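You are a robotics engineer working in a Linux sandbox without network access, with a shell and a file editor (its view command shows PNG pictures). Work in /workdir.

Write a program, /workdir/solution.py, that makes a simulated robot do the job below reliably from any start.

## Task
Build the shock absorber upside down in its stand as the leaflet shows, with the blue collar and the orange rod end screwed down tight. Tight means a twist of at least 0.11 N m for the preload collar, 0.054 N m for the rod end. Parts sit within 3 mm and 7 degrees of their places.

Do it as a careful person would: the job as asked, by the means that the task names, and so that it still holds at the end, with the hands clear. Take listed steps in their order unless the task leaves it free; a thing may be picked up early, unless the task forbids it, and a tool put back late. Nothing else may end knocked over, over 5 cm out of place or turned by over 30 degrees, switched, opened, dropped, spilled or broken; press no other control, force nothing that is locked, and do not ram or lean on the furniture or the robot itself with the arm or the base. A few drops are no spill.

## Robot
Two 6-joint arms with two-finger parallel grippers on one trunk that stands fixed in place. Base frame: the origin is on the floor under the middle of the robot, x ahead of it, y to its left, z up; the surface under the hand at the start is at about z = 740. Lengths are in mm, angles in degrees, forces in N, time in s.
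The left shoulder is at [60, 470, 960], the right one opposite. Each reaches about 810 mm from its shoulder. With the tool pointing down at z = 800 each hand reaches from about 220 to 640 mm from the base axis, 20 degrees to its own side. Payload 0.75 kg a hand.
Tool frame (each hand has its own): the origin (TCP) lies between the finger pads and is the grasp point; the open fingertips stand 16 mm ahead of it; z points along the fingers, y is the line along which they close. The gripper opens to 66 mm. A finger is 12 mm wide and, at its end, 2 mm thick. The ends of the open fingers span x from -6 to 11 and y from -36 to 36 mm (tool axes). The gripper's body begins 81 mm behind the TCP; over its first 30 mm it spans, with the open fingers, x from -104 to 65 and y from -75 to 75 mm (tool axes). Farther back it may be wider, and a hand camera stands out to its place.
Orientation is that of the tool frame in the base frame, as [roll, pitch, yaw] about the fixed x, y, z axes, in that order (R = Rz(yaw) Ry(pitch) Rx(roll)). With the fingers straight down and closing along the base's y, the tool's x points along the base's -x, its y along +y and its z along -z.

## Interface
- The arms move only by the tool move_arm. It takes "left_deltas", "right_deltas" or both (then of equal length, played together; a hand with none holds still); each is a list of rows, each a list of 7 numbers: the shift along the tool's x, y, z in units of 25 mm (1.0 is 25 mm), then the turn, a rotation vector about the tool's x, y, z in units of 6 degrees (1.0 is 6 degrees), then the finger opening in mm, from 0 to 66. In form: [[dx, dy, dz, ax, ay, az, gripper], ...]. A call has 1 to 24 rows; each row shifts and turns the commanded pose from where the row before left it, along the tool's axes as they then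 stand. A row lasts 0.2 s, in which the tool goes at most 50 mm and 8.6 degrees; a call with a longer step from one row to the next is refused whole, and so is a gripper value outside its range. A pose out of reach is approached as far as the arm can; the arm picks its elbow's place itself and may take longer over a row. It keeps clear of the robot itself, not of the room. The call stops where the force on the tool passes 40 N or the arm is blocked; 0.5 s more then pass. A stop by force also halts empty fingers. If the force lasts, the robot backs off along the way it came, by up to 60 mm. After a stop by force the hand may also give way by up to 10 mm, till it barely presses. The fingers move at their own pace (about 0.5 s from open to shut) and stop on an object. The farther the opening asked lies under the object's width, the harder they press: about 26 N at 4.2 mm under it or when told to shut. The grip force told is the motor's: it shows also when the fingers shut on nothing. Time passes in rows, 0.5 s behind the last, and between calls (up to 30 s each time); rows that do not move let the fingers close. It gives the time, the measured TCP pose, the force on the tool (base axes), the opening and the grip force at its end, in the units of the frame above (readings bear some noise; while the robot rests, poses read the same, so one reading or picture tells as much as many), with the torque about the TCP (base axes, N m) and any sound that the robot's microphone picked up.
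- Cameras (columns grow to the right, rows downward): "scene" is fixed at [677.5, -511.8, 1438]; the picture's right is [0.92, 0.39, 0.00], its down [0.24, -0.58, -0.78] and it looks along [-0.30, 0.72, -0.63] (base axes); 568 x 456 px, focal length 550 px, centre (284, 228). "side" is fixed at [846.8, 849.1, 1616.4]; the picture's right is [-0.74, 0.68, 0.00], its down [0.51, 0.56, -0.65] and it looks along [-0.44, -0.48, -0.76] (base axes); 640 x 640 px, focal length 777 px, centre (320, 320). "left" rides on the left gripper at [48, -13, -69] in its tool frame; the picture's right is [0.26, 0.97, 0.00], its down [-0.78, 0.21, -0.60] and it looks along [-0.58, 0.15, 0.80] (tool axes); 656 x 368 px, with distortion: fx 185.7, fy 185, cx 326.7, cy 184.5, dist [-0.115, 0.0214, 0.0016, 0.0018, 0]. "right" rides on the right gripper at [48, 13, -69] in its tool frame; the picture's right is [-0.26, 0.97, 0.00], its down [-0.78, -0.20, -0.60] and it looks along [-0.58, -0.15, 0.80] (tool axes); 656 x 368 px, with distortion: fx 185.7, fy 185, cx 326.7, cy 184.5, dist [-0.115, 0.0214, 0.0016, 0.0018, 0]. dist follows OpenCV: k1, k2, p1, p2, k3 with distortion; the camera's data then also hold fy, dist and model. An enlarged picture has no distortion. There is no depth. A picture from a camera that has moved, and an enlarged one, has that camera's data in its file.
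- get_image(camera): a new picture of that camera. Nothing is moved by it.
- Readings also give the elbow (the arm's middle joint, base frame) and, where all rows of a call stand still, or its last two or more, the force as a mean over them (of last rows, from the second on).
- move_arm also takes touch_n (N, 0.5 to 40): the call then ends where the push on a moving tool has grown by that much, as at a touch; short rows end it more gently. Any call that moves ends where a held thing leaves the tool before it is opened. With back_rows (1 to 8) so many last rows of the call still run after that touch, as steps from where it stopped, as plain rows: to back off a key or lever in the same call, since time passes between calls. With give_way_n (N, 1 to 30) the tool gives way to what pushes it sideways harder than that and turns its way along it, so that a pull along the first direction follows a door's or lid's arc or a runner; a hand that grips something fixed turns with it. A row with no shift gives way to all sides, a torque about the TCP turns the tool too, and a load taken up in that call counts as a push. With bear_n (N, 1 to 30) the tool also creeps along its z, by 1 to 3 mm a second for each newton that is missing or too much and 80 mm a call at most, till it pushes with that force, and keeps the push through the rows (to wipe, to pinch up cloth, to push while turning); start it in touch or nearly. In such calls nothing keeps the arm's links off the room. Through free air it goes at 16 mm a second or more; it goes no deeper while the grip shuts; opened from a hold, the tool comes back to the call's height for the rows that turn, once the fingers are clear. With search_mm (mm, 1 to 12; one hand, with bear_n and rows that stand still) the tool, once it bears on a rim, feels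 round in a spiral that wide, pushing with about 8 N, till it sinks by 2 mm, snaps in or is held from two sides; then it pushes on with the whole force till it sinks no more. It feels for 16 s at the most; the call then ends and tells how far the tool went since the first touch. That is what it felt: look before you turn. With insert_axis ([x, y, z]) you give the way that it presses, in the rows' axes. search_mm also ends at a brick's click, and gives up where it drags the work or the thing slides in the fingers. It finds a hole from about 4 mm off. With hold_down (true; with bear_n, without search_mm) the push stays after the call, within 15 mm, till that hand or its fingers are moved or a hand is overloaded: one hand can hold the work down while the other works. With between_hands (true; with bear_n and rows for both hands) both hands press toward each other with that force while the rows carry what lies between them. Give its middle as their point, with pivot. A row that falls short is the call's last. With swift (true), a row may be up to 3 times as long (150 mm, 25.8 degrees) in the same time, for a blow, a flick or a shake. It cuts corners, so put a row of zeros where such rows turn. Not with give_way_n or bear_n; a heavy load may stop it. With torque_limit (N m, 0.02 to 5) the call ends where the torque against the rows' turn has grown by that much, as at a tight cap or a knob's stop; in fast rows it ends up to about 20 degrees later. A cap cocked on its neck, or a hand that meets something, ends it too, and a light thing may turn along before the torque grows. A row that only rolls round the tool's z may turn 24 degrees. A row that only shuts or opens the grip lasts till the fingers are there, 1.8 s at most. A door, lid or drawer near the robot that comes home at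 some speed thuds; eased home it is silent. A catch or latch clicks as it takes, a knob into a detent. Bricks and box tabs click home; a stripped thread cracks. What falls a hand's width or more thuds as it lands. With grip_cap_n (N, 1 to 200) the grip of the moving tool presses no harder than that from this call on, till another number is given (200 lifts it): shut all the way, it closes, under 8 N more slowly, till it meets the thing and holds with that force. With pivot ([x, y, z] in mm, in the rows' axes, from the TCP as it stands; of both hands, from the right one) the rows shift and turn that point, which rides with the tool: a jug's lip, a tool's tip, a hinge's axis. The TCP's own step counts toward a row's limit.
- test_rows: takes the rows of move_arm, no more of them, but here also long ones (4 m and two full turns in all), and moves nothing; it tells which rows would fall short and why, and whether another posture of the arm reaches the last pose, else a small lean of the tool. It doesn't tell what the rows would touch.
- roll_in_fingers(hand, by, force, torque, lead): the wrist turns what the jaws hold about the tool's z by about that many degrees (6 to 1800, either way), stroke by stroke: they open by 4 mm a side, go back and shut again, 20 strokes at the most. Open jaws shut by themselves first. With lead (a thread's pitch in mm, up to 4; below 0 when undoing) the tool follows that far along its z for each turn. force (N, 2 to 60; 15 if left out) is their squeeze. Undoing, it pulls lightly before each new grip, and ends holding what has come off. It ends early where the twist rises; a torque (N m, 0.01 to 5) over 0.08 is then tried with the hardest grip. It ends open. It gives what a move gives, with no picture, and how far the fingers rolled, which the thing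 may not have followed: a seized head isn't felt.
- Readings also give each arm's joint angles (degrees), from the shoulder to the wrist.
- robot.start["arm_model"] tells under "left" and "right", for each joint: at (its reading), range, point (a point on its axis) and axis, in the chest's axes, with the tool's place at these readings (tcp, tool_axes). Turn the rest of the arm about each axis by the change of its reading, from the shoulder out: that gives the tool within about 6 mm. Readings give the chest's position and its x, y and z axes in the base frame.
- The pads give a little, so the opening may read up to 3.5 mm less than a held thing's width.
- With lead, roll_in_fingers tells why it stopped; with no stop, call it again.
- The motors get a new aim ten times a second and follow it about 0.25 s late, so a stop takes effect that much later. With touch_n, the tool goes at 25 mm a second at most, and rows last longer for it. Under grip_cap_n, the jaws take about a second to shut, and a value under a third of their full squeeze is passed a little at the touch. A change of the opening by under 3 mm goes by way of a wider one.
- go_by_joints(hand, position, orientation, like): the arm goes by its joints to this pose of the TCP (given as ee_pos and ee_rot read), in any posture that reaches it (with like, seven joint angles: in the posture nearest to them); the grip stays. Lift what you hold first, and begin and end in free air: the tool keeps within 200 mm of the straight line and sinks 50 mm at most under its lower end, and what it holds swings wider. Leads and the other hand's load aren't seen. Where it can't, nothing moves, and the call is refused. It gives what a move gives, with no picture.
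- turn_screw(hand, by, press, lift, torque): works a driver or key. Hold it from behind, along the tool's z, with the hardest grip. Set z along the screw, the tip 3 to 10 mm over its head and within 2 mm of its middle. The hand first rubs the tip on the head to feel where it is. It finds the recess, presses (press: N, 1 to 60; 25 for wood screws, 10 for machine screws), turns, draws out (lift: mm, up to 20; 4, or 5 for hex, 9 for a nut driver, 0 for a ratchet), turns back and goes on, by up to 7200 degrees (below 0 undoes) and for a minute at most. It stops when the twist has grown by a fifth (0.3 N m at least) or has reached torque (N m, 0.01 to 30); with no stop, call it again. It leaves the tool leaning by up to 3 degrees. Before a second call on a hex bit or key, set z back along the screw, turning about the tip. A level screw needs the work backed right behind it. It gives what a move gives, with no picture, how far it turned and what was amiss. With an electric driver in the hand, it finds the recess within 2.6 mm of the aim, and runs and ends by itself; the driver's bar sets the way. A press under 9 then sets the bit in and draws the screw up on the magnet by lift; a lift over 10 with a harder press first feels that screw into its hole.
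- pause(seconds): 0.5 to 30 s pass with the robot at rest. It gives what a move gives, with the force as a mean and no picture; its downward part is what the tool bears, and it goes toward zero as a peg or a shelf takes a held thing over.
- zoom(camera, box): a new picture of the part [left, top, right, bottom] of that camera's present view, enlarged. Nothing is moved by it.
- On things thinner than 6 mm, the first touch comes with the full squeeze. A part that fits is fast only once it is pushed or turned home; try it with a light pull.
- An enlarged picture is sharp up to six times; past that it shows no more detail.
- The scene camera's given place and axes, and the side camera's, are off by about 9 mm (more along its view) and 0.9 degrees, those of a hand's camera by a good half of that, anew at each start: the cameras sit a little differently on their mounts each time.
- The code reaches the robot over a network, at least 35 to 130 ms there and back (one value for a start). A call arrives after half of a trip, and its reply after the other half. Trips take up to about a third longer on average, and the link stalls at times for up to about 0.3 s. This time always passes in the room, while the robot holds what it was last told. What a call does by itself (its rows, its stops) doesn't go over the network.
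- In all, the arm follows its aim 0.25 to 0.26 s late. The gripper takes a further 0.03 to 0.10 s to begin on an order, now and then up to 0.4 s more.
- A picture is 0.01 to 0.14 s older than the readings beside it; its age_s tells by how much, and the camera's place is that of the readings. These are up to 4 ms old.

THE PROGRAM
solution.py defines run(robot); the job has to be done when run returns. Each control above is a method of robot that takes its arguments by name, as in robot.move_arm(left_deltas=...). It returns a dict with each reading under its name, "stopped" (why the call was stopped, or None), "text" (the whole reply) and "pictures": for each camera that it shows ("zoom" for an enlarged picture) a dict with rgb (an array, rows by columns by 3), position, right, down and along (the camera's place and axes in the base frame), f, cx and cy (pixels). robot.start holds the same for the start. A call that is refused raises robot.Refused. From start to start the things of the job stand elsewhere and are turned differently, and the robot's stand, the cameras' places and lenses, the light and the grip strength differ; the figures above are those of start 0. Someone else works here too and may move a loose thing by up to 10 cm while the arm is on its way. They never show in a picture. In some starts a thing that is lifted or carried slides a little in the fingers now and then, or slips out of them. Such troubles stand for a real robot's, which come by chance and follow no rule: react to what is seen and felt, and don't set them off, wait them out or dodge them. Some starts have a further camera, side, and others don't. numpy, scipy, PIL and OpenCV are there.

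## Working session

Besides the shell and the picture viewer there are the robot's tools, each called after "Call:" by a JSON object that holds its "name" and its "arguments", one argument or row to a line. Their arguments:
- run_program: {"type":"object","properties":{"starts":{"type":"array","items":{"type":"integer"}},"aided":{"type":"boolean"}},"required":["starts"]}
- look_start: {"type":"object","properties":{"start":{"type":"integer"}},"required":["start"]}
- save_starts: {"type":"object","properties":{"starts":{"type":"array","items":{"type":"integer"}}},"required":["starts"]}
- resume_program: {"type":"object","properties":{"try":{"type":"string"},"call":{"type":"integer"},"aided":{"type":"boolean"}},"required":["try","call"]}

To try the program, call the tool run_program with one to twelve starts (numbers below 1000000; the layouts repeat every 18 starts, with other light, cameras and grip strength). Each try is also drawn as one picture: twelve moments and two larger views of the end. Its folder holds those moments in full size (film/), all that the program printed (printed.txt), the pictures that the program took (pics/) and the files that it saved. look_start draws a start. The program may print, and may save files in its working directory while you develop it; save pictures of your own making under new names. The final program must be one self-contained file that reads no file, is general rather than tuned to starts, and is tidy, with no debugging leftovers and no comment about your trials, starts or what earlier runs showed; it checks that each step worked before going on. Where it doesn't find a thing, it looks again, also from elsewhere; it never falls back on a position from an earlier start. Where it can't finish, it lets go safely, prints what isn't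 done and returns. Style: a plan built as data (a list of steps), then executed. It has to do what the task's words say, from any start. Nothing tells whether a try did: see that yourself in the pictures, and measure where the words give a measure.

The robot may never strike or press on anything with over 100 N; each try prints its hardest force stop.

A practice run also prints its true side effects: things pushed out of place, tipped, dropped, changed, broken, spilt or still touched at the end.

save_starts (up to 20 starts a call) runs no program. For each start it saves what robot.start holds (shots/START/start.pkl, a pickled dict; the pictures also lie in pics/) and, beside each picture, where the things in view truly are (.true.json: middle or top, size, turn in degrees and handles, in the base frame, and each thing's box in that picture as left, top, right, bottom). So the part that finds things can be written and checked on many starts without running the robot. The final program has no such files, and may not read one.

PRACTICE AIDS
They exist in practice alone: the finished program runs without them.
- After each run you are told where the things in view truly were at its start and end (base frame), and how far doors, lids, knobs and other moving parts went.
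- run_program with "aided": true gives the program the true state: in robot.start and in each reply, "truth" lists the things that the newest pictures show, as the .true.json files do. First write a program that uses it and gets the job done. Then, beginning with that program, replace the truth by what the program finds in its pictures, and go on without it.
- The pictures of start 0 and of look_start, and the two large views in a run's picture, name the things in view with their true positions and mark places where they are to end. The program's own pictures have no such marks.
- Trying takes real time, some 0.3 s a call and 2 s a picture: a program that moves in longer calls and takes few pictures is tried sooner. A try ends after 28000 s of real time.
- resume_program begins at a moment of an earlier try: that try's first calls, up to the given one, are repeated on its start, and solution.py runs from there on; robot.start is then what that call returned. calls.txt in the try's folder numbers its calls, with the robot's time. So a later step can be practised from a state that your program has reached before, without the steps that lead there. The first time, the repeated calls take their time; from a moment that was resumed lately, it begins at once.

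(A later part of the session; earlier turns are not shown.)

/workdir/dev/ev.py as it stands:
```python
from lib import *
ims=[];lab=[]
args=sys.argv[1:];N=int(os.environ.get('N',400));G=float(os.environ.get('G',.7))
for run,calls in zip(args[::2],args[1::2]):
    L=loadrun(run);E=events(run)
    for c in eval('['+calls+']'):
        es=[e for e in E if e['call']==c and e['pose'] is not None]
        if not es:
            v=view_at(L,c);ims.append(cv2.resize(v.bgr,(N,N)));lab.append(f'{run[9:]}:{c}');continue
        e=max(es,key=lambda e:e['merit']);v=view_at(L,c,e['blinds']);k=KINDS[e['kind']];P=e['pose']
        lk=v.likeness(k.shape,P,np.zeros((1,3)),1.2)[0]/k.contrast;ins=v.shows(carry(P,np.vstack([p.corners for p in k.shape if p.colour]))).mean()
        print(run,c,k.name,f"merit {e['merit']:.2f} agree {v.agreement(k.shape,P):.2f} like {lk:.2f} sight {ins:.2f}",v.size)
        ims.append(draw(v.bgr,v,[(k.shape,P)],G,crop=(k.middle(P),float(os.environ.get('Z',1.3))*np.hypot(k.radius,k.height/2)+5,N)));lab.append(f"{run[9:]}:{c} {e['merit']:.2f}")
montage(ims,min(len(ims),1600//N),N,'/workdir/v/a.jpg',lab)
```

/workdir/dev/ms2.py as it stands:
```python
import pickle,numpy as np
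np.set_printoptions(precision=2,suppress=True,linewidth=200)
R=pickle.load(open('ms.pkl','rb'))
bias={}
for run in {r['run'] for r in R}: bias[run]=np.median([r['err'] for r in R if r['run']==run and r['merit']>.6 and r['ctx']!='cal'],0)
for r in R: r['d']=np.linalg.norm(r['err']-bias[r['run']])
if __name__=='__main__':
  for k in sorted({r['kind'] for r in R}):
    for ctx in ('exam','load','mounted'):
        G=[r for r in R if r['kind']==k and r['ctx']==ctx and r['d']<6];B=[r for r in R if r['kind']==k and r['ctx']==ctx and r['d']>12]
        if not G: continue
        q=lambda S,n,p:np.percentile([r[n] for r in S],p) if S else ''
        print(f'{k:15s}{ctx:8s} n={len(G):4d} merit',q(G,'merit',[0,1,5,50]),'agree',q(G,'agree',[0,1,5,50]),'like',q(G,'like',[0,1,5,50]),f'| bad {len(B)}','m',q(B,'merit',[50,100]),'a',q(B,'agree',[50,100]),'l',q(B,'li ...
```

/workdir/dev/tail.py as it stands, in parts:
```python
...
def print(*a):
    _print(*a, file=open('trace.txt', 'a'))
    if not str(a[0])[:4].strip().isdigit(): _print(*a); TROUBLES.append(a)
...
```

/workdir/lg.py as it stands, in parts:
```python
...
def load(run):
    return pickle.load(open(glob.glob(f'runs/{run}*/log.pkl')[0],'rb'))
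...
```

```bash
cd /workdir/dev; export OMP_NUM_THREADS=1 OPENBLAS_NUM_THREADS=1; cat > ms3.py <<'EOF'
from ms2 import *
ramp=lambda v,a,b:np.clip((v-a)/(b-a),0,1)
C=[r for r in R if r['kind']=='preload collar']
for n,f in dict(old=lambda r:r['like'],b2=lambda r:r['alt'][0],b3=lambda r:r['alt'][1]).items():
    for ctx in ('exam','load','mounted'):
        G=[r for r in C if r['ctx']==ctx and r['d']<6];B=[r for r in C if r['ctx']==ctx and r['d']>12]
        print(n,ctx,np.percentile([f(r) for r in G],[0,1,5,25,50]),np.percentile([r['agree']*ramp(f(r),.1,.85) for r in G],[0,1,5,25,50]),B and (np.percentile([f(r) for r in B],[50,100]),np.percentile([r['agree']*ramp(f(r),.1,.85) for r in B],[50,90,100])))
print('weak good')
for r in R:
    if r['d']<6 and r['merit']<.36 and r['ctx']!='cal' and r['run'][:3]=='028' and r['run'][-3:]!='110': print(r['run'],r['call'],r['kind'],r['ctx'],f"m {r['merit']:.2f} a {r['agree']:.2f} l {r['like']:.2f} d {r['d']:.1f}",np.array(r['alt']))
print('strong bad')
for r in R:
    if r['d']>9 and r['merit']>.33 and r['ctx']!='cal': print(r['run'],r['call'],r['kind'],r['ctx'],f"m {r['merit']:.2f} a {r['agree']:.2f} l {r['like']:.2f} d {r['d']:.1f}",np.array(r['alt']))
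EOF
python ms3.py | cut -c1-170
```

```text
old exam [0.27 0.35 0.4  0.84 1.01] [0.09 0.17 0.28 0.69 0.77] []
old load [0.24 0.28 0.34 0.7  0.86] [0.1  0.16 0.22 0.57 0.72] []
old mounted [0.32 0.39 0.47 0.63 0.78] [0.17 0.25 0.31 0.48 0.62] (array([0.47, 0.57]), array([0.18, 0.26, 0.3 ]))
b2 exam [0.23 0.3  0.51 1.16 1.24] [0.07 0.12 0.34 0.74 0.78] []
b2 load [0.2  0.25 0.43 0.95 1.07] [0.07 0.11 0.29 0.7  0.74] []
b2 mounted [0.45 0.46 0.48 0.56 0.62] [0.26 0.28 0.31 0.41 0.48] (array([0.31, 0.5 ]), array([0.11, 0.2 , 0.22]))
b3 exam [0.26 0.29 0.51 1.17 1.24] [0.07 0.11 0.32 0.74 0.78] []
b3 load [0.2  0.26 0.42 0.96 1.07] [0.07 0.11 0.26 0.7  0.74] []
b3 mounted [0.47 0.48 0.49 0.57 0.64] [0.27 0.29 0.32 0.42 0.5 ] (array([0.32, 0.52]), array([0.12, 0.21, 0.23]))
weak good
028_start108 82 holder exam m 0.32 a 0.72 l 0.44 d 2.4 []
028_start108 217 preload collar load m 0.36 a 0.69 l 0.51 d 0.5 [0.6  0.61]
028_start111 139 shock body load m 0.19 a 0.56 l 0.36 d 2.3 []
028_start112 520 rod end load m 0.03 a 0.46 l 0.16 d 1.2 []
028_start112 520 rod end load m 0.03 a 0.46 l 0.16 d 1.2 []
028_start112 522 rod end load m 0.14 a 0.44 l 0.36 d 1.0 []
028_start113 226 preload collar load m 0.21 a 0.59 l 0.36 d 1.3 [0.36 0.38]
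028_start113 226 preload collar load m 0.31 a 0.66 l 0.44 d 0.9 [0.41 0.4 ]
028_start116 145 preload collar load m 0.20 a 0.76 l 0.29 d 1.1 [0.77 0.78]
028_start116 145 preload collar load m 0.20 a 0.76 l 0.29 d 1.1 [0.77 0.78]
028_start118 189 preload collar mounted m 0.34 a 0.61 l 0.52 d 1.1 [0.47 0.48]
028_start118 198 preload collar mounted m 0.33 a 0.54 l 0.57 d 1.0 [0.49 0.53]
028_start118 210 preload collar mounted m 0.33 a 0.57 l 0.54 d 1.5 [0.49 0.52]
028_start118 220 preload collar mounted m 0.35 a 0.61 l 0.54 d 1.4 [0.48 0.5 ]
028_start119 517 stand exam m 0.30 a 0.73 l 0.41 d 0.5 []
028_start122 198 preload collar load m 0.23 a 0.73 l 0.33 d 2.2 [0.68 0.68]
028_start122 198 preload collar load m 0.23 a 0.73 l 0.33 d 2.2 [0.68 0.68]
028_start122 264 preload collar mounted m 0.34 a 0.65 l 0.50 d 1.1 [0.58 0.58]
028_start122 280 preload collar mounted m 0.17 a 0.56 l 0.32 d 1.3 [0.46 0.47]
028_start122 291 preload collar mounted m 0.27 a 0.59 l 0.45 d 0.9 [0.59 0.61]
028_start122 302 preload collar mounted m 0.29 a 0.60 l 0.47 d 1.5 [0.59 0.61]
028_start122 312 preload collar mounted m 0.31 a 0.59 l 0.50 d 1.6 [0.61 0.62]
028_start122 344 preload collar mounted m 0.30 a 0.59 l 0.48 d 1.4 [0.58 0.6 ]
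028_start123 93 shock body exam m 0.20 a 0.31 l 0.58 d 2.1 []
028_start123 106 shock body exam m 0.15 a 0.29 l 0.49 d 2.8 []
strong bad
025_start81 597 rod end exam m 0.59 a 0.59 l 0.98 d 10.3 []
027_start104 144 shock body exam m 0.39 a 0.39 l 1.00 d 13.3 []
027_start104 144 shock body load m 0.40 a 0.40 l 0.97 d 13.6 []
027_start104 151 shock body exam m 0.36 a 0.37 l 0.83 d 18.7 []
027_start104 151 shock body load m 0.37 a 0.37 l 0.84 d 18.8 []
027_start104 588 coil spring exam m 0.57 a 0.58 l 0.85 d 10.7 []
027_start104 588 coil spring load m 0.57 a 0.58 l 0.85 d 10.7 []
027_start104 591 coil spring load m 0.59 a 0.59 l 0.84 d 13.1 []
027_start78 513 rod end exam m 0.47 a 0.48 l 1.35 d 13.6 []
027_start78 515 rod end exam m 0.50 a 0.53 l 1.35 d 13.3 []
027_start78 518 rod end exam m 0.46 a 0.46 l 1.07 d 15.4 []
027_start78 528 rod end exam m 0.43 a 0.44 l 1.05 d 14.5 []
027_start81 171 preload collar load m 0.41 a 0.45 l 0.80 d 10.3 [0.6 0.6]
027_start81 171 preload collar exam m 0.44 a 0.44 l 0.94 d 9.4 [0.69 0.7 ]
027_start87 568 rod end load m 0.56 a 0.56 l 1.06 d 9.1 []
027_start87 568 rod end exam m 0.56 a 0.56 l 1.06 d 9.1 []
027_start87 568 rod end load m 0.56 a 0.56 l 1.06 d 9.1 []
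027_start87 571 rod end load m 0.58 a 0.58 l 1.04 d 9.8 []
027_start87 571 rod end exam m 0.58 a 0.58 l 1.04 d 9.8 []
027_start87 571 rod end load m 0.57 a 0.57 l 1.04 d 9.8 []
027_start87 580 rod end load m 0.57 a 0.57 l 1.06 d 10.1 []
027_start87 580 rod end exam m 0.57 a 0.57 l 1.06 d 10.1 []
027_start87 580 rod end load m 0.58 a 0.58 l 1.07 d 10.1 []
027_start87 591 rod end load m 0.58 a 0.56 l 1.03 d 10.3 []
027_start87 591 rod end exam m 0.58 a 0.56 l 1.03 d 10.2 []
027_start87 591 rod end load m 0.59 a 0.59 l 1.04 d 10.3 []
027_start87 594 rod end load m 0.51 a 0.52 l 0.98 d 10.5 []
027_start87 594 rod end exam m 0.50 a 0.52 l 0.98 d 10.5 []
027_start87 594 rod end load m 0.53 a 0.54 l 1.00 d 10.6 []
027_start87 599 rod end load m 0.41 a 0.39 l 0.86 d 10.5 []
027_start87 612 rod end load m 0.34 a 0.35 l 0.81 d 11.1 []
027_start87 615 rod end load m 0.46 a 0.49 l 0.90 d 11.4 []
027_start87 615 rod end exam m 0.46 a 0.49 l 0.90 d 11.4 []
027_start87 615 rod end load m 0.46 a 0.49 l 0.90 d 11.4 []
027_start87 622 rod end load m 0.45 a 0.46 l 0.91 d 12.1 []
027_start87 622 rod end exam m 0.38 a 0.39 l 0.89 d 11.1 []
027_start87 622 rod end load m 0.38 a 0.39 l 0.89 d 11.1 []
027_start87 626 rod end load m 0.43 a 0.42 l 0.88 d 12.3 []
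027_start87 630 rod end exam m 0.42 a 0.48 l 0.80 d 14.0 []
027_start87 630 rod end load m 0.44 a 0.48 l 0.80 d 14.0 []
027_start87 637 rod end load m 0.34 a 0.44 l 0.67 d 14.3 []
027_start87 637 rod end exam m 0.34 a 0.44 l 0.67 d 14.3 []
027_start87 637 rod end load m 0.35 a 0.44 l 0.68 d 14.3 []
027_start87 654 rod end load m 0.46 a 0.43 l 0.81 d 15.0 []
027_start87 662 rod end load m 0.35 a 0.47 l 0.59 d 15.1 []
027_start87 662 rod end exam m 0.35 a 0.47 l 0.59 d 15.1 []
027_start87 662 rod end load m 0.35 a 0.47 l 0.59 d 15.1 []
027_start89 411 coil spring exam m 0.90 a 0.90 l 1.68 d 10.2 []
027_start89 414 coil spring exam m 0.89 a 0.90 l 1.76 d 10.9 []
027_start89 422 coil spring exam m 0.88 a 0.88 l 1.75 d 11.3 []
027_start89 426 coil spring load m 0.79 a 0.79 l 1.44 d 10.9 []
027_start89 428 coil spring load m 0.78 a 0.78 l 1.44 d 11.6 []
027_start90 108 shock body exam m 0.53 a 0.53 l 1.06 d 10.0 []
```

```bash
cd /workdir/dev; tail -22 ../runs/028_start113/trace.txt | cut -c1-200; for s in 108 112 114 116 118 119 121 122 123; do grep -A5 "STEP look the" ../runs/028_start$s/trace.txt | grep "see " | cut -c1-130; done
```

```text
 637       settle [ 0.1  0.3 -0.6] ang 0.8 F0
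 638       grip left 0 -> 6.8
 643       see stand 0.92 [495.3 144.4 754.8] y77.5 t0.0 | err [ 1.3  7.4 -0.2] y-103 t0
 648       see stand 0.93 [495.4 144.  754.5] y77.4 t0.0 | err [ 1.4  7.  -0.5] y-103 t0
 650       see stand 0.91 [495.3 143.9 754.7] y77.4 t0.0 | err [ 1.3  6.9 -0.3] y-103 t0
 652       see stand 0.92 [495.3 144.1 754.8] y77.4 t0.0 | err [ 1.3  7.1 -0.2] y-103 t0
 654       see stand 0.91 [495.4 144.1 754.8] y77.4 t0.0 | err [ 1.4  7.1 -0.2] y-103 t0
 656       see stand 0.89 [495.3 144.2 754.8] y77.4 t0.0 | err [ 1.3  7.2 -0.2] y-103 t0
 658       see stand 0.87 [495.4 144.1 754.8] y77.3 t0.0 | err [ 1.4  7.1 -0.2] y-103 t0
 659     wind True 2050 rel -31.0 z 875.0 stand -103.0 gap 7.1 -12:0.00/2 47:0.05/7 55:0.00/8 63:0.02/9 71:0.02/2 79:0.06/10 86:0.11/12 89:0.11/8 92:0.13/12 95:0.11/8 98:0.16/9 101:0.20/10 103:0.36/12
 662 STEP look the finished shock over  t=1004 real=1722 cpu=116
 663     travel left [478. 131. 921.] err [-0.5 -0.1 -1.9] q [-39. -39.  45.  -0.  84. 104.]
 664       see stand 0.80 [495.1 144.2 754.9] y75.5 t0.0 | err [ 2.1  7.2 -0.1] y-105 t0
 665       see rod end 0.85 [494.6 144.8 879. ] y-138.5 t0.3 | err [1.6 7.8 4. ] y-138 t0
look the finished shock over: the rod end is not seen in its place
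 666     travel left [477. 132. 921.] err [-0.4 -0.5  1.4] q [-39. -39.  45.  -0.  84. 105.]
 667       see stand 0.78 [495. 144. 755.] y75.5 t0.0 | err [ 2.  7. -0.] y-105 t0
 668       see rod end 0.86 [494.6 144.6 879. ] y-138.3 t0.2 | err [1.6 7.6 4. ] y-138 t0
look the finished shock over: the rod end is not seen in its place
 668 STEP put down what is held  t=1008 real=1733 cpu=117
 668 STEP take the hands clear  t=1008 real=1733 cpu=117
Not done: look the finished shock over; take the hands clear
 797       see stand 0.89 [343.7 258.9 753.8] y145.3 t0.0 | err [ 0.7  4.9 -1.2] y146 t0
 798       see rod end 0.85 [344.  259.  875.3] y175.4 t0.3 | err [1.  5.  0.3] y175 t0
 716       see stand 0.84 [411.   85.9 753.3] y68.5 t0.0 | err [-2.   4.9 -1.7] y68 t0
 717       see rod end 0.83 [411.   86.3 876.1] y173.7 t0.6 | err [-1.   5.3  1.1] y172 t0
 650       see stand 0.83 [395.9 206.8 753.8] y90.8 t0.0 | err [ 3.9 -2.2 -1.2] y-88 t0
 651       see rod end 0.85 [396.2 207.1 876.4] y-178.9 t0.6 | err [ 4.2 -1.9  1.4] y-178 t0
 751       see stand 0.74 [438.8 233.3 752.8] y114.1 t0.0 | err [ 0.8  6.3 -2.2] y-66 t0
 752       see rod end 0.84 [439.  233.5 875.9] y-174.4 t0.5 | err [1.  6.5 0.9] y5 t0
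 607       see stand 0.74 [413.3 245.5 754.9] y0.6 t0.0 | err [-10.7   2.5  -0.1] y-179 t0
 608       see rod end 0.87 [413.3 245.9 877.9] y0.3 t0.5 | err [-10.7   2.9   2.9] y-1 t0
 819       see stand 0.68 [368.1 129.4 754.2] y51.3 t0.0 | err [ 4.1 -1.6 -0.8] y-129 t0
 820       see rod end 0.84 [367.8 129.6 876.8] y138.8 t0.5 | err [ 3.8 -2.4  1.8] y139 t0
 800       see stand 0.98 [454.2  30.1 755.2] y94.8 t0.0 | err [ 2.2 -6.9  0.2] y96 t0
 801       see rod end 0.85 [454.4  29.9 875.4] y-148.0 t0.3 | err [ 2.4 -6.1  0.4] y-145 t0
 788       see stand 0.82 [314.   49.8 754.1] y93.4 t0.0 | err [ 3.   5.8 -0.9] y-87 t0
 789       see rod end 0.82 [314.   50.4 875.6] y165.1 t0.6 | err [3.  6.4 0.6] y164 t0
 661       see stand 0.88 [415.1 107.9 754.2] y100.0 t0.0 | err [-0.9 -0.1 -0.8] y100 t0
 662       see rod end 0.86 [415.3 108.1 876.7] y173.2 t0.5 | err [-0.7  0.1  1.7] y-7 t0
```

```bash
cd /workdir/dev; awk '($1>=56 && $1<=470) || $1=="put"' ../runs/028_start111/trace.txt | grep -v "see stand\|see holder\|1045\.\]\|1090\.\]" | grep -v "recognise [crbp]\|recognise spr" | cut -c1-190 | head -120
```

```text
  58 offsets [ 1.7 -0.9  1.5 -4.2 -0.6  0.3] [ 0.6  0.1 -0.1 -1.2 -0.1 -2.7]
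  58 STEP find the things  t=94 real=172 cpu=17
  80     recognise stand True [373.5 116.2 755. ] y62.5 t0.0 | err [-1.5  1.2  0. ] y62 t0
  80     recognise holder True [ 365.1 -128.8  750.5] y-80.0 t0.0 | err [-0.9  1.2 -0.5] y-80 t0 (old)
  80     recognise leaflet True [357.3 450.5 872.5] y-88.6 t0.0 | err [-2.7  5.5 -0.5] y-89 t0
  80     recognise shock body True [387.9 -74.3 803.5] y87.5 t0.0 | err [-1.1  0.7 -0.5] y-80 t0
  80 STEP bring the stand within reach  t=135 real=405 cpu=57
  80 STEP put the shock body into the stand  t=135 real=405 cpu=57
  80     grasp shock body 2.8 left direct=True lean 20 q [ -56.  -24.   42.   -9.   54. -155.]
  82     travel left [380. -37. 891.] err [2.2 0.2 2. ] q [ -55.  -37.   50.   -9.   59. -155.]
  83       see shock body 0.85 [388.7 -75.2 804. ] y87.5 t0.2 | err [-0.3 -0.2  0. ] y-80 t0
  84     grasp shock body 2.8 left direct=True lean 20 q [-60. -25.  43.   4.  52. 168.]
  87     travel left [365. -46. 891.] err [-1.9  2.  -5.3] q [-61. -38.  53.   4.  56. 167.]
  89       see shock body 0.93 [388.1 -75.4 804.9] y-80.0 t0.2 | err [-0.9 -0.4  0.9] y-80 t0
  90       settle [-0.6  2.2 12.2] [ 1.1 -1.1  0.1] ang 0.2 F1
  93       settle [-0.9  0.2  4.4] [ 0.4 -1.6  0. ] [-0.1 -0.2 -0.6] ang 0.3 F1
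  94       see shock body 0.87 [388.  -75.5 805.2] y-80.0 t0.1 | err [-1.  -0.5  1.2] y-80 t0
  94       settle [-0.1 -0.1 -1. ] ang 0.3 F0
  95       grip left 0 -> 18.5
  96       see shock body 0.87 [388.1 -75.5 805.2] y-80.1 t0.2 | err [-0.9 -0.5  1.2] y-80 t0
  96       in hand [ 3.3  0.1 11.1] axis [19.2 -0.2] gap 18.5
  96       trim left 0.0
 101       see shock body 0.18 [387.  -75.1 837.4] y-80.1 t0.3 | err [-1.  -0.1 18.4] y-84 t1
 101       see shock body 0.33 [387.1 -75.  827.2] y-80.1 t0.4 | err [-0.9 -0.   8.2] y-84 t1
 101       in hand [ 3.3  0.1 11.1] axis [19.2 -0.2] gap 18.5
 101   insert shock body
 103     travel left [375.  87. 847.] err [ 0.5 -2.2  6.4] q [-55. -32.  47.  10.  90.  31.]
 104       see shock body 0.17 [375.   92.2 851.2] y62.6 t0.7 | err [-1.   0.2 20.2] y59 t1
 104       see shock body 0.32 [375.   92.1 840.7] y62.6 t0.6 | err [-1.   0.1  9.7] y59 t1
 104       in hand [ 3.3  0.1 11.1] axis [19.2 -0.2] gap 18.5
 109       lower to 776.4 False (1.3,-0.1,12.8|2) (4.6,-0.2,11.6|12) (3.2,2.3,11.5|2)
 110       see shock body 0.00 none
 110       see shock body 0.28 [373.7 116.5 832.3] y60.7 t19.9 | err [-0.3  0.5  6.3] y56 t21
 110       in hand [ 3.3  0.1 11.1] axis [19.2 -0.2] gap 18.5
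 130       lower to 767.4 False (2.7,3.1,20.6|6) (-1.3,0.3,18.5|1) (-1.7,-0.4,17.7|0) (-0.4,1.5,17.8|-0) (-0.3,1.2,17.6|1) (-0.7,-1.7,15.5|2) (-0.5,-1.4,15.2|2) (-0.2,0.3,14.6|1) (-0.0,0.9,1
 131       see shock body 0.00 none
 131       see shock body 0.00 none
 131       in hand [ 3.3  0.1 11.1] axis [19.2 -0.2] gap 18.5
 133     travel left [375.  86. 849.] err [1.4 0.1 4.4] q [-55. -31.  46.  10.  92.  32.]
 134       see shock body 0.00 none
 134       see shock body 0.00 none
 134       in hand [ 3.3  0.1 11.1] axis [19.2 -0.2] gap 18.5
 138       lower to 776.0 True (-0.3,-0.2,0.6|1) (0.8,0.3,-1.9|1)
 139       see shock body 0.00 none
 139       see shock body 0.19 [374.7 113.6 815.1] y67.3 t29.6 | err [-1.3  1.6  2.1] y62 t33
 139       in hand [ 3.3  0.1 11.1] axis [19.2 -0.2] gap 18.5
 149       lower to 767.0 True (0.9,0.5,6.6|1) (0.7,-0.2,6.2|2) (-0.2,0.1,6.1|-0) (-0.3,-0.1,2.3|2) (-1.0,1.9,-0.5|1) (-2.0,2.1,-2.0|2) (-2.5,0.6,-3.7|2) (-2.3,1.0,-3.8|1) (-1.9,1.1,-4.2|2) 
 152       lower to 762.0 True (7.6,-2.2,0.3|2) (-6.2,2.2,-0.2|1) (-1.2,0.0,-0.6|1)
 156       lower to 756.5 True (-0.5,0.1,4.6|1) (0.1,1.5,1.4|3) (0.3,2.2,0.4|4) (0.1,0.5,-1.0|3)
 157       see shock body 0.00 none
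 157       see shock body 0.00 none
 157       in hand [ 3.3  0.1 11.1] axis [19.2 -0.2] gap 18.5
 157     leave shock body rel 0.0 z 796.0 stand 62.0
 161     travel left [379.  94. 922.] err [-1.1  0.7  2. ] q [-50. -49.  63.   0.  76.  28.]
 163       see shock body 0.00 none
 164     travel left [393. 105. 922.] err [-0.8  0.1  1.3] q [-48. -49.  62.  -0.  77. -20.]
 166       see shock body 0.00 none
 167     travel left [361.  98. 922.] err [ 1.   0.3 -1.6] q [-51. -52.  67.   0.  74.  77.]
 169       see shock body 0.00 none
 191     recognise shock body True [271.4  63.3 752. ] y-155.4 t90.0 | err [-1.6  1.3  2. ] y27 t93
 191     grasp shock body 9.6 left direct=False lean 90 q [-62. -39.  79.  -1.  51.   4.]
 195     travel left [278.  55. 854.] err [-2.   0.5 -6.3] q [-62. -48.  76.  -0.  63.   3.]
 196       see shock body 0.74 [271.   62.8 751.2] y27.1 t92.9 | err [-2.   0.8  1.2] y27 t93
 196     grasp shock body 11.5 left direct=False lean 90 q [-58. -38.  78. -12.  52.  14.]
 197     travel left [291.  61. 852.] err [2.1 0.4 0.4] q [-56. -47.  74. -11.  65.  14.]
 199       see shock body 0.75 [271.2  62.6 750.8] y-154.0 t94.1 | err [-1.8  0.6  0.8] y27 t93
 200       settle [ 1.9  1.7 11.8] [ 0.3 -0.8 -1.1] ang 0.1 F2
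 205       settle [ 1.2 -0.5  3.4] [ 0.3 -0.4 -2. ] [-1.2  0.6 -2.5] [-1.1  0.3 -1.8] [ 0.7 -0.5  0.2] ang 0.1 F-4
 206       see shock body 0.80 [271.6  62.9 751.2] y27.1 t93.2 | err [-1.4  0.9  1.2] y27 t93
 206       settle [ 0.4 -0.8 -0.1] ang 0.1 F0
 207       grip left 0 -> 18.5
 208       see shock body 0.73 [272.6  62.3 752.5] y-154.0 t91.5 | err [-1.4  0.3  1.5] y28 t93
 208       see shock body 0.73 [272.6  62.3 752.5] y-154.0 t91.5 | err [-1.4  0.3  1.5] y28 t93
 208       in hand [ 4.4  0.1 11.1] axis [57.3  0.3] gap 18.5
 213       see shock body 0.82 [274.4  61.9 787.9] y-152.4 t93.3 | err [-1.6  0.9  0.9] y28 t93
 213       in hand [ 4.3  0.2 11.8] axis [57.2  0.6] gap 18.5
 213   set_down shock body
 215     travel left [327.   3. 794.] err [-0.  -0.   2.2] q [-59. -30.  53.  -2.  68. -73.]
 216       see shock body 0.84 [315.1  -0.  783.9] y-75.1 t90.8 | err [-0.9 -0.   0.9] y105 t90
 216       in hand [ 4.2  0.2 12.1] axis [57.2  0.5] gap 18.5
 224       lower to 751.5 True (0.7,-1.1,10.4|1) (1.1,-1.4,6.9|2) (0.4,-0.2,1.3|2) (1.3,-1.6,1.3|3) (0.4,-0.3,1.0|5) (0.0,-0.7,-0.4|6) (-0.2,-0.4,-0.3|2)
 226     grasp shock body 9.5 right direct=False lean 90 q [ 61. -27.  54.   0.  63.  46.]
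 232     travel right [325.   2. 854.] err [-1.3  2.5 -5.1] q [ 61. -33.  49.  -1.  75.  47.]
 233       see shock body 0.71 [313.5   2.7 750.9] y-73.9 t92.7 | err [-1.5  0.7  0.9] y108 t93
 233     grasp shock body 10.0 right direct=False lean 85 q [ 64. -26.  53.  -7.  64.  51.]
 234     travel right [313.  11. 852.] err [ 0.4 -2.8 -3.8] q [ 64. -34.  50.  -7.  74.  50.]
 236       see shock body 0.62 [313.9   2.7 750.4] y-73.4 t93.0 | err [-1.1  0.7  0.4] y108 t93
 237       settle [-1.6  2.  14.1] [0.3 1.3 0.2] ang 0.2 F2
 242       settle [-0.3  0.8  4.6] [-0.7 -0.1 -2.1] [-0.1 -2.9 -2.3] [2.1 0.1 0.1] [-0.5  0.5  0.6] ang 0.2 F-3
 243       see shock body 0.56 [313.8   2.6 750.9] y-76.2 t92.9 | err [-1.2  0.6  0.9] y108 t93
 243       settle [-0.3  0.6  0.1] ang 0.2 F0
 244       grip right 0 -> 18.5
 245       see shock body 0.62 [313.8   4.  750.6] y-73.5 t92.8 | err [-1.2 -0.   0.6] y108 t93
 245       see shock body 0.56 [314.2   4.  749.9] y-73.4 t93.6 | err [-0.8  0.  -0.1] y108 t93
 245       in hand [ 3.  -0.1 12.5] axis [57.2 -0.2] gap 18.5
 250       see shock body 0.70 [314.5   4.7 787.6] y-72.9 t92.9 | err [-0.5 -0.3 -0.4] y108 t93
 250       see shock body 0.71 [314.5   4.7 787.5] y-72.9 t92.9 | err [-0.5 -0.3 -0.5] y108 t93
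 250       in hand [ 2.8 -0.2 12.9] axis [57.2 -0.5] gap 18.5
 250   set_down shock body
 251     travel right [324.   3. 795.] err [-2.1 -0.7  1. ] q [ 62. -31.  55.  -2.  65.  47.]
 252       see shock body 0.57 [312.9  -0.8 783.1] y-73.9 t90.2 | err [-1.1  0.2  0.1] y105 t90
 252       see shock body 0.57 [312.9  -0.8 783. ] y-73.9 t90.2 | err [-1.1  0.2  0. ] y105 t90
 252       in hand [ 2.7 -0.2 12.9] axis [57.3 -0.6] gap 18.5
 258       lower to 751.5 True (-1.0,-3.0,11.5|1) (-0.2,-1.1,7.0|1) (0.1,-0.5,2.9|1) (0.0,0.2,0.4|5) (0.0,0.3,0.4|2)
 260     grasp shock body 9.5 right direct=False lean 90 q [ 61. -26.  53.  -0.  64.  45.]
 261     travel right [325.   3. 854.] err [-0.4 -1.  -0.2] q [ 61. -34.  49.  -0.  75.  45.]
 262       see shock body 0.71 [313.7   1.2 751.1] y-76.4 t92.9 | err [-1.3  0.2  1.1] y107 t93
 262     grasp shock body 10.3 right direct=False lean 85 q [ 64. -26.  51.  -8.  66.  53.]
 263     travel right [313.  12. 852.] err [0.  1.7 4.3] q [ 65. -33.  47.  -8.  77.  52.]
 265       see shock body 0.66 [314.5   1.2 750.5] y107.3 t92.9 | err [-0.5  0.2  0.5] y107 t93
 266       settle [-1.5 -2.2  8.6] [ 0.   1.8 -0. ] ang 0.1 F2
 274       settle [0.4 2.4 5.9] [-0.  -0.3 -2.4] [-0.2 -2.6 -2.2] [ 0.5 -0.3 -2.1] [-0.9  0.2 -1.9] [-1.1 -0.3  0.1] [-1.1 -0.1  0.4] [ 0.5  0.7 -0.3] ang 0.4 F-3
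 275       see shock body 0.58 [314.4   1.6 750.4] y-74.0 t92.9 | err [-0.6  0.6  0.4] y107 t93
 275       settle [ 0.6  0.4 -0.2] ang 0.4 F0
 276       grip right 0 -> 18.5
 277       see shock body 0.64 [314.3   1.9 750.3] y-76.1 t93.0 | err [-0.7  0.9  0.3] y107 t93
 277       see shock body 0.47 [317.6   2.2 745.6] y-77.5 t97.9 | err [ 2.6  1.2 -4.4] y107 t93
 277       in hand [ 3.7  0.  11.8] axis [57.3 -0. ] gap 18.5
 282       see shock body 0.59 [313.7   1.  786.2] y-75.9 t92.4 | err [-1.3 -0.   0.2] y106 t93
 282       see shock body 0.60 [313.7   1.  786.2] y-75.9 t92.4 | err [-1.3 -0.   0.2] y106 t93
```

```bash
cd /workdir/dev; export OMP_NUM_THREADS=1 OPENBLAS_NUM_THREADS=1; cat > tc.py <<'EOF'
import sys,pickle,numpy as np
L=pickle.load(open(f'/workdir/runs/{sys.argv[1]}/log.pkl','rb'));h=sys.argv[2];names=sys.argv[5:]
for c in range(int(sys.argv[3]),int(sys.argv[4])+1):
    n,k,r=L[c];T={t['name']:t for t in r.get('truth',[])}
    print(c,n,len(k.get(h+'_deltas',[])),r.get('time_s'),r.get(h+'_ee_pos'),'F',r.get(h+'_contact_force'),'gap',r.get(h+'_finger_gap'),r.get(h+'_grasp_force'),*[f"| {t['centre']} y{t['yaw']} t{t['tilt']}" for m in names for nn,t in T.items() if m in nn])
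EOF
python tc.py 028_start111 left 94 110 body holder; python ev.py 028_start111 96,101,104,110
```

```text
94 zoom 0 None None F None gap None None | [389.0, -75.0, 804.0] y-80.0 t0 | [366.0, -130.0, 751.0] y-80.0 t0
95 move_arm 1 200.6 [379.9, -77.2, 807.4] F [-3.5, 8.7, 1.2] gap 18.5 32.8 | [389.0, -75.0, 804.0] y-80.0 t0 | [366.0, -130.0, 751.0] y-80.0 t0
96 zoom 0 None None F None gap None None | [389.0, -75.0, 804.0] y-80.0 t0 | [366.0, -130.0, 751.0] y-80.0 t0
97 move_arm 5 202.4 [381.7, -79.3, 815.8] F [-0.8, 1.7, -2.5] gap 18.5 32.3 | [390.0, -78.0, 812.0] y-80.0 t0 | [367.0, -132.0, 751.0] y-81.0 t0
98 move_arm 4 203.8 [380.4, -78.3, 816.3] F [1.7, -5.4, -3.9] gap 18.5 32.8 | [389.0, -77.0, 812.0] y-80.0 t0 | [367.0, -131.0, 751.0] y-80.0 t0
99 move_arm 6 205.6 [379.6, -76.7, 825.6] F [1.7, -0.3, -5.1] gap 18.5 33.2 | [388.0, -75.0, 804.0] y-83.0 t1 | [366.0, -130.0, 751.0] y-80.0 t0
100 move_arm 4 206.9 [379.3, -76.2, 840.9] F [4.8, -9.6, -3.8] gap 18.5 33.3 | [388.0, -75.0, 819.0] y-84.0 t1 | [366.0, -130.0, 751.0] y-80.0 t0
101 zoom 0 None None F None gap None None | [388.0, -75.0, 819.0] y-84.0 t1 | [366.0, -130.0, 751.0] y-80.0 t0
102 move_arm 24 213.9 [382.0, 26.8, 896.4] F [7.4, -11.9, -1.6] gap 18.5 32.7 | [383.0, 34.0, 871.0] y8.0 t10 | [366.0, -130.0, 751.0] y-80.0 t0
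103 move_arm 17 217.9 [378.2, 80.4, 855.9] F [1.5, -2.1, 2.1] gap 18.5 33.0 | [376.0, 92.0, 831.0] y59.0 t1 | [366.0, -130.0, 751.0] y-80.0 t0
104 zoom 0 None None F None gap None None | [376.0, 92.0, 831.0] y59.0 t1 | [366.0, -130.0, 751.0] y-80.0 t0
105 zoom 0 None None F None gap None None | [376.0, 92.0, 831.0] y59.0 t0 | [366.0, -130.0, 751.0] y-80.0 t0
106 move_arm 6 221.3 [378.1, 101.1, 851.4] F [4.1, -8.0, 5.4] gap 18.5 33.0 | [375.0, 111.0, 827.0] y57.0 t14 | [366.0, -130.0, 751.0] y-80.0 t0
107 move_arm 4 222.7 [378.7, 104.1, 850.9] F [2.7, -4.9, 2.1] gap 18.5 33.1 | [376.0, 114.0, 827.0] y57.0 t17 | [366.0, -130.0, 751.0] y-80.0 t0
108 move_arm 5 224.3 [380.6, 106.6, 849.7] F [2.4, -0.6, 12.3] gap 18.5 32.9 | [377.0, 116.0, 826.0] y56.0 t21 | [366.0, -130.0, 751.0] y-80.0 t0
109 move_arm 1 225.1 [378.0, 106.3, 849.5] F [-0.8, 1.4, 1.5] gap 18.5 33.3 | [375.0, 116.0, 826.0] y56.0 t21 | [366.0, -130.0, 751.0] y-80.0 t0
110 zoom 0 None None F None gap None None | [374.0, 116.0, 826.0] y56.0 t21 | [366.0, -130.0, 751.0] y-80.0 t0
028_start111 96 shock body merit 0.87 agree 0.87 like 1.50 sight 0.78 [656 373]
028_start111 101 shock body merit 0.33 agree 0.34 like 1.54 sight 0.77 [656 373]
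028_start111 104 shock body merit 0.32 agree 0.33 like 1.28 sight 0.78 [656 373]
028_start111 110 shock body merit 0.28 agree 0.40 like 0.63 sight 0.72 [656 373]
```

View /workdir/v/a.jpg

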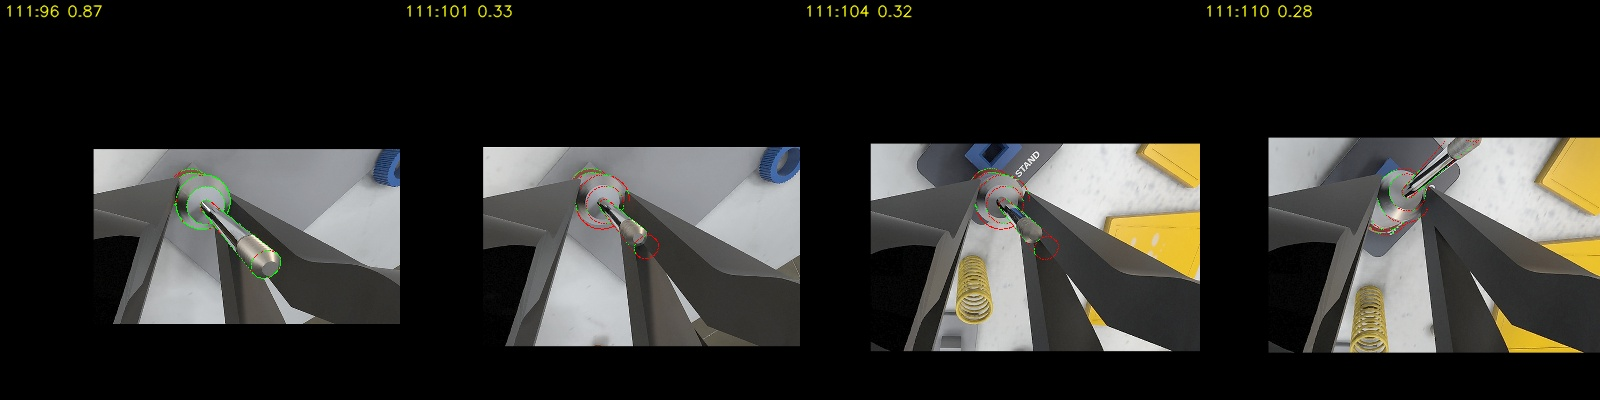

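```bash
cd /workdir/dev; grep -H "slipped from\|!!.*left the tool" ../runs/02[578]_*/trace.txt | cut -c1-150; awk '($1>=282 && $1<=1383) || $1=="put"' ../runs/028_start111/trace.txt | grep "grasp\|^put\|recognise shock\|set_down\|insert" | cut -c1-150 | uniq -f1 | head -60
```

```text
../runs/028_start111/trace.txt: 312    !! stopped in row 6 (right hand): the held thing left the tool; the commanded pose is now the measured one
../runs/028_start111/trace.txt: 444    !! stopped in row 4 (right hand): the held thing left the tool; the commanded pose is now the measured one
 282   set_down shock body
 293     grasp shock body 9.5 right direct=False lean 90 q [ 61. -26.  52.  -0.  64.  46.]
 295     grasp shock body 9.6 right direct=False lean 90 q [ 61. -26.  52.  -1.  65.  47.]
put the shock body into the stand: the right arm was stopped: stopped in row 6 (right hand): the held thing left the tool; the commanded pose is now t
 349     recognise shock body True [306.1  25.1 752. ] y-68.5 t90.0 | err [-1.9  0.1  2. ] y-45 t93
 349     grasp shock body 9.6 right direct=False lean 85 q [ 64. -25.  50.  -5.  62.  45.]
 351     grasp shock body 10.3 right direct=False lean 90 q [ 61. -25.  51.   5.  61.  37.]
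 370   set_down shock body
 380     grasp shock body 9.5 right direct=False lean 90 q [ 61. -27.  53.  -0.  64.  46.]
 382     grasp shock body 17.1 left direct=True lean 60 q [ -72.  -31.   68.   39.   52. -113.]
 390     grasp shock body 10.1 right direct=False lean 85 q [ 63. -26.  52.  -7.  64.  51.]
 399     grasp shock body 9.9 right direct=False lean 90 q [ 62. -24.  48.  -3.  69.  48.]
 413   set_down shock body
 423     grasp shock body 9.5 right direct=False lean 90 q [ 61. -26.  52.  -0.  64.  32.]
 425     grasp shock body 9.7 right direct=False lean 90 q [ 60. -27.  54.   3.  61.  27.]
put the shock body into the stand: the right arm was stopped: stopped in row 4 (right hand): the held thing left the tool; the commanded pose is now t
 481     recognise shock body True [307.6   5.6 752. ] y-57.3 t90.0 | err [-2.4  0.6  2. ] y-53 t93
 481     grasp shock body 9.5 right direct=False lean 90 q [ 62. -26.  51.  -0.  65.  30.]
 483     grasp shock body 10.5 right direct=False lean 90 q [ 59. -28.  56.   8.  59.  21.]
 501   set_down shock body
 508     grasp shock body 9.5 right direct=False lean 90 q [ 61. -27.  53.  -0.  64.  46.]
 510     grasp shock body 21.0 right direct=True lean 60 q [ 68. -39.  86. -48.  24.  98.]
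 527   insert shock body
put the shock body into the stand: the right arm was stopped: it fell short
 763   insert shock body
put the shock body into the stand: the right arm was stopped: it fell short
 984   insert shock body
put the shock body into the stand: the right arm was stopped: it fell short
1169   insert shock body
put the shock body into the stand: the right arm was stopped: it fell short
1368   set_down shock body
```

```bash
cd /workdir/dev; awk '($1>=295 && $1<=313)' ../runs/028_start111/trace.txt | cut -c1-170;  python tc.py 028_start111 right 304 313 body
```

```text
 295       see shock body 0.56 [314.9  -0.2 752.5] y104.6 t91.6 | err [-2.1 -0.2  2.5] y106 t93
 295     grasp shock body 9.6 right direct=False lean 90 q [ 61. -26.  52.  -1.  65.  47.]
 296     travel right [325.   4. 854.] err [0.3 0.9 2.9] q [ 61. -34.  48.  -1.  77.  46.]
 298       see shock body 0.51 [314.9  -0.5 752.1] y-75.4 t91.5 | err [-2.1 -0.5  2.1] y106 t93
 299       settle [ 0.8  0.9 14.5] [ 0.1 -1.  -2.4] ang 0.1 F2
 304       settle [ 0.1 -0.4  4.1] [1.1 1.5 0.2] [ 0.2  0.2 -2.3] [-0.3 -1.  -0.6] [-0.7 -0.5 -0.2] ang 0.4 F-2
 305       see shock body 0.50 [315.4  -0.3 751.6] y-78.0 t91.1 | err [-1.6 -0.3  1.6] y106 t93
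 308       settle [-1.2 -0.7  0.3] [0.1 0.6 1.8] [ 1.   0.9 -0.1] [ 0.1  0.2 -0.1] ang 0.2 F-2
 309       grip right 0 -> 18.9
 310       see shock body 0.48 [315.1  -0.2 751.6] y-75.4 t91.1 | err [-1.9 -0.2  1.6] y106 t93
 310       see shock body 0.62 [316.    0.1 749.6] y-75.6 t93.5 | err [-1.   0.1 -0.4] y106 t93
 310       in hand [ 2.4 -0.1 13.6] axis [57.2  0. ] gap 18.9
 312    !! stopped in row 6 (right hand): the held thing left the tool; the commanded pose is now the measured one
304 move_arm 4 633.8 [325.6, 0.6, 764.3] F [0.1, -0.1, -1.5] gap 33.7 0.0 | [317.0, 0.0, 750.0] y106.0 t93
305 zoom 0 None None F None gap None None | [317.0, 0.0, 750.0] y106.0 t93
306 move_arm 4 636.2 [326.9, 1.8, 765.8] F [-1.6, -1.1, -1.6] gap 33.7 0.0 | [317.0, 0.0, 750.0] y106.0 t93
307 move_arm 3 637.4 [327.8, 2.0, 763.9] F [4.5, 6.9, -2.1] gap 33.7 0.1 | [317.0, 0.0, 750.0] y106.0 t93
308 move_arm 4 638.8 [326.9, 1.4, 763.9] F [-1.1, 0.8, -1.9] gap 33.7 0.0 | [317.0, 0.0, 750.0] y106.0 t93
309 move_arm 1 639.8 [326.8, 1.5, 764.0] F [4.8, 8.3, 0.1] gap 18.9 32.3 | [317.0, 0.0, 750.0] y106.0 t93
310 zoom 0 None None F None gap None None | [317.0, 0.0, 750.0] y106.0 t93
311 move_arm 5 642.4 [325.3, -0.5, 764.5] F [2.0, 2.7, -2.6] gap 18.9 33.0 | [315.0, -2.0, 751.0] y106.0 t92
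312 move_arm 6 644.6 [325.5, 4.9, 780.5] F [0.0, -0.9, -0.3] gap 0.0 25.5 | [308.0, 25.0, 750.0] y-45.0 t93
313 move_arm 1 645.6 [325.5, 4.9, 780.5] F [1.0, -0.9, 0.0] gap 40.0 0.0 | [308.0, 25.0, 750.0] y-45.0 t93
```

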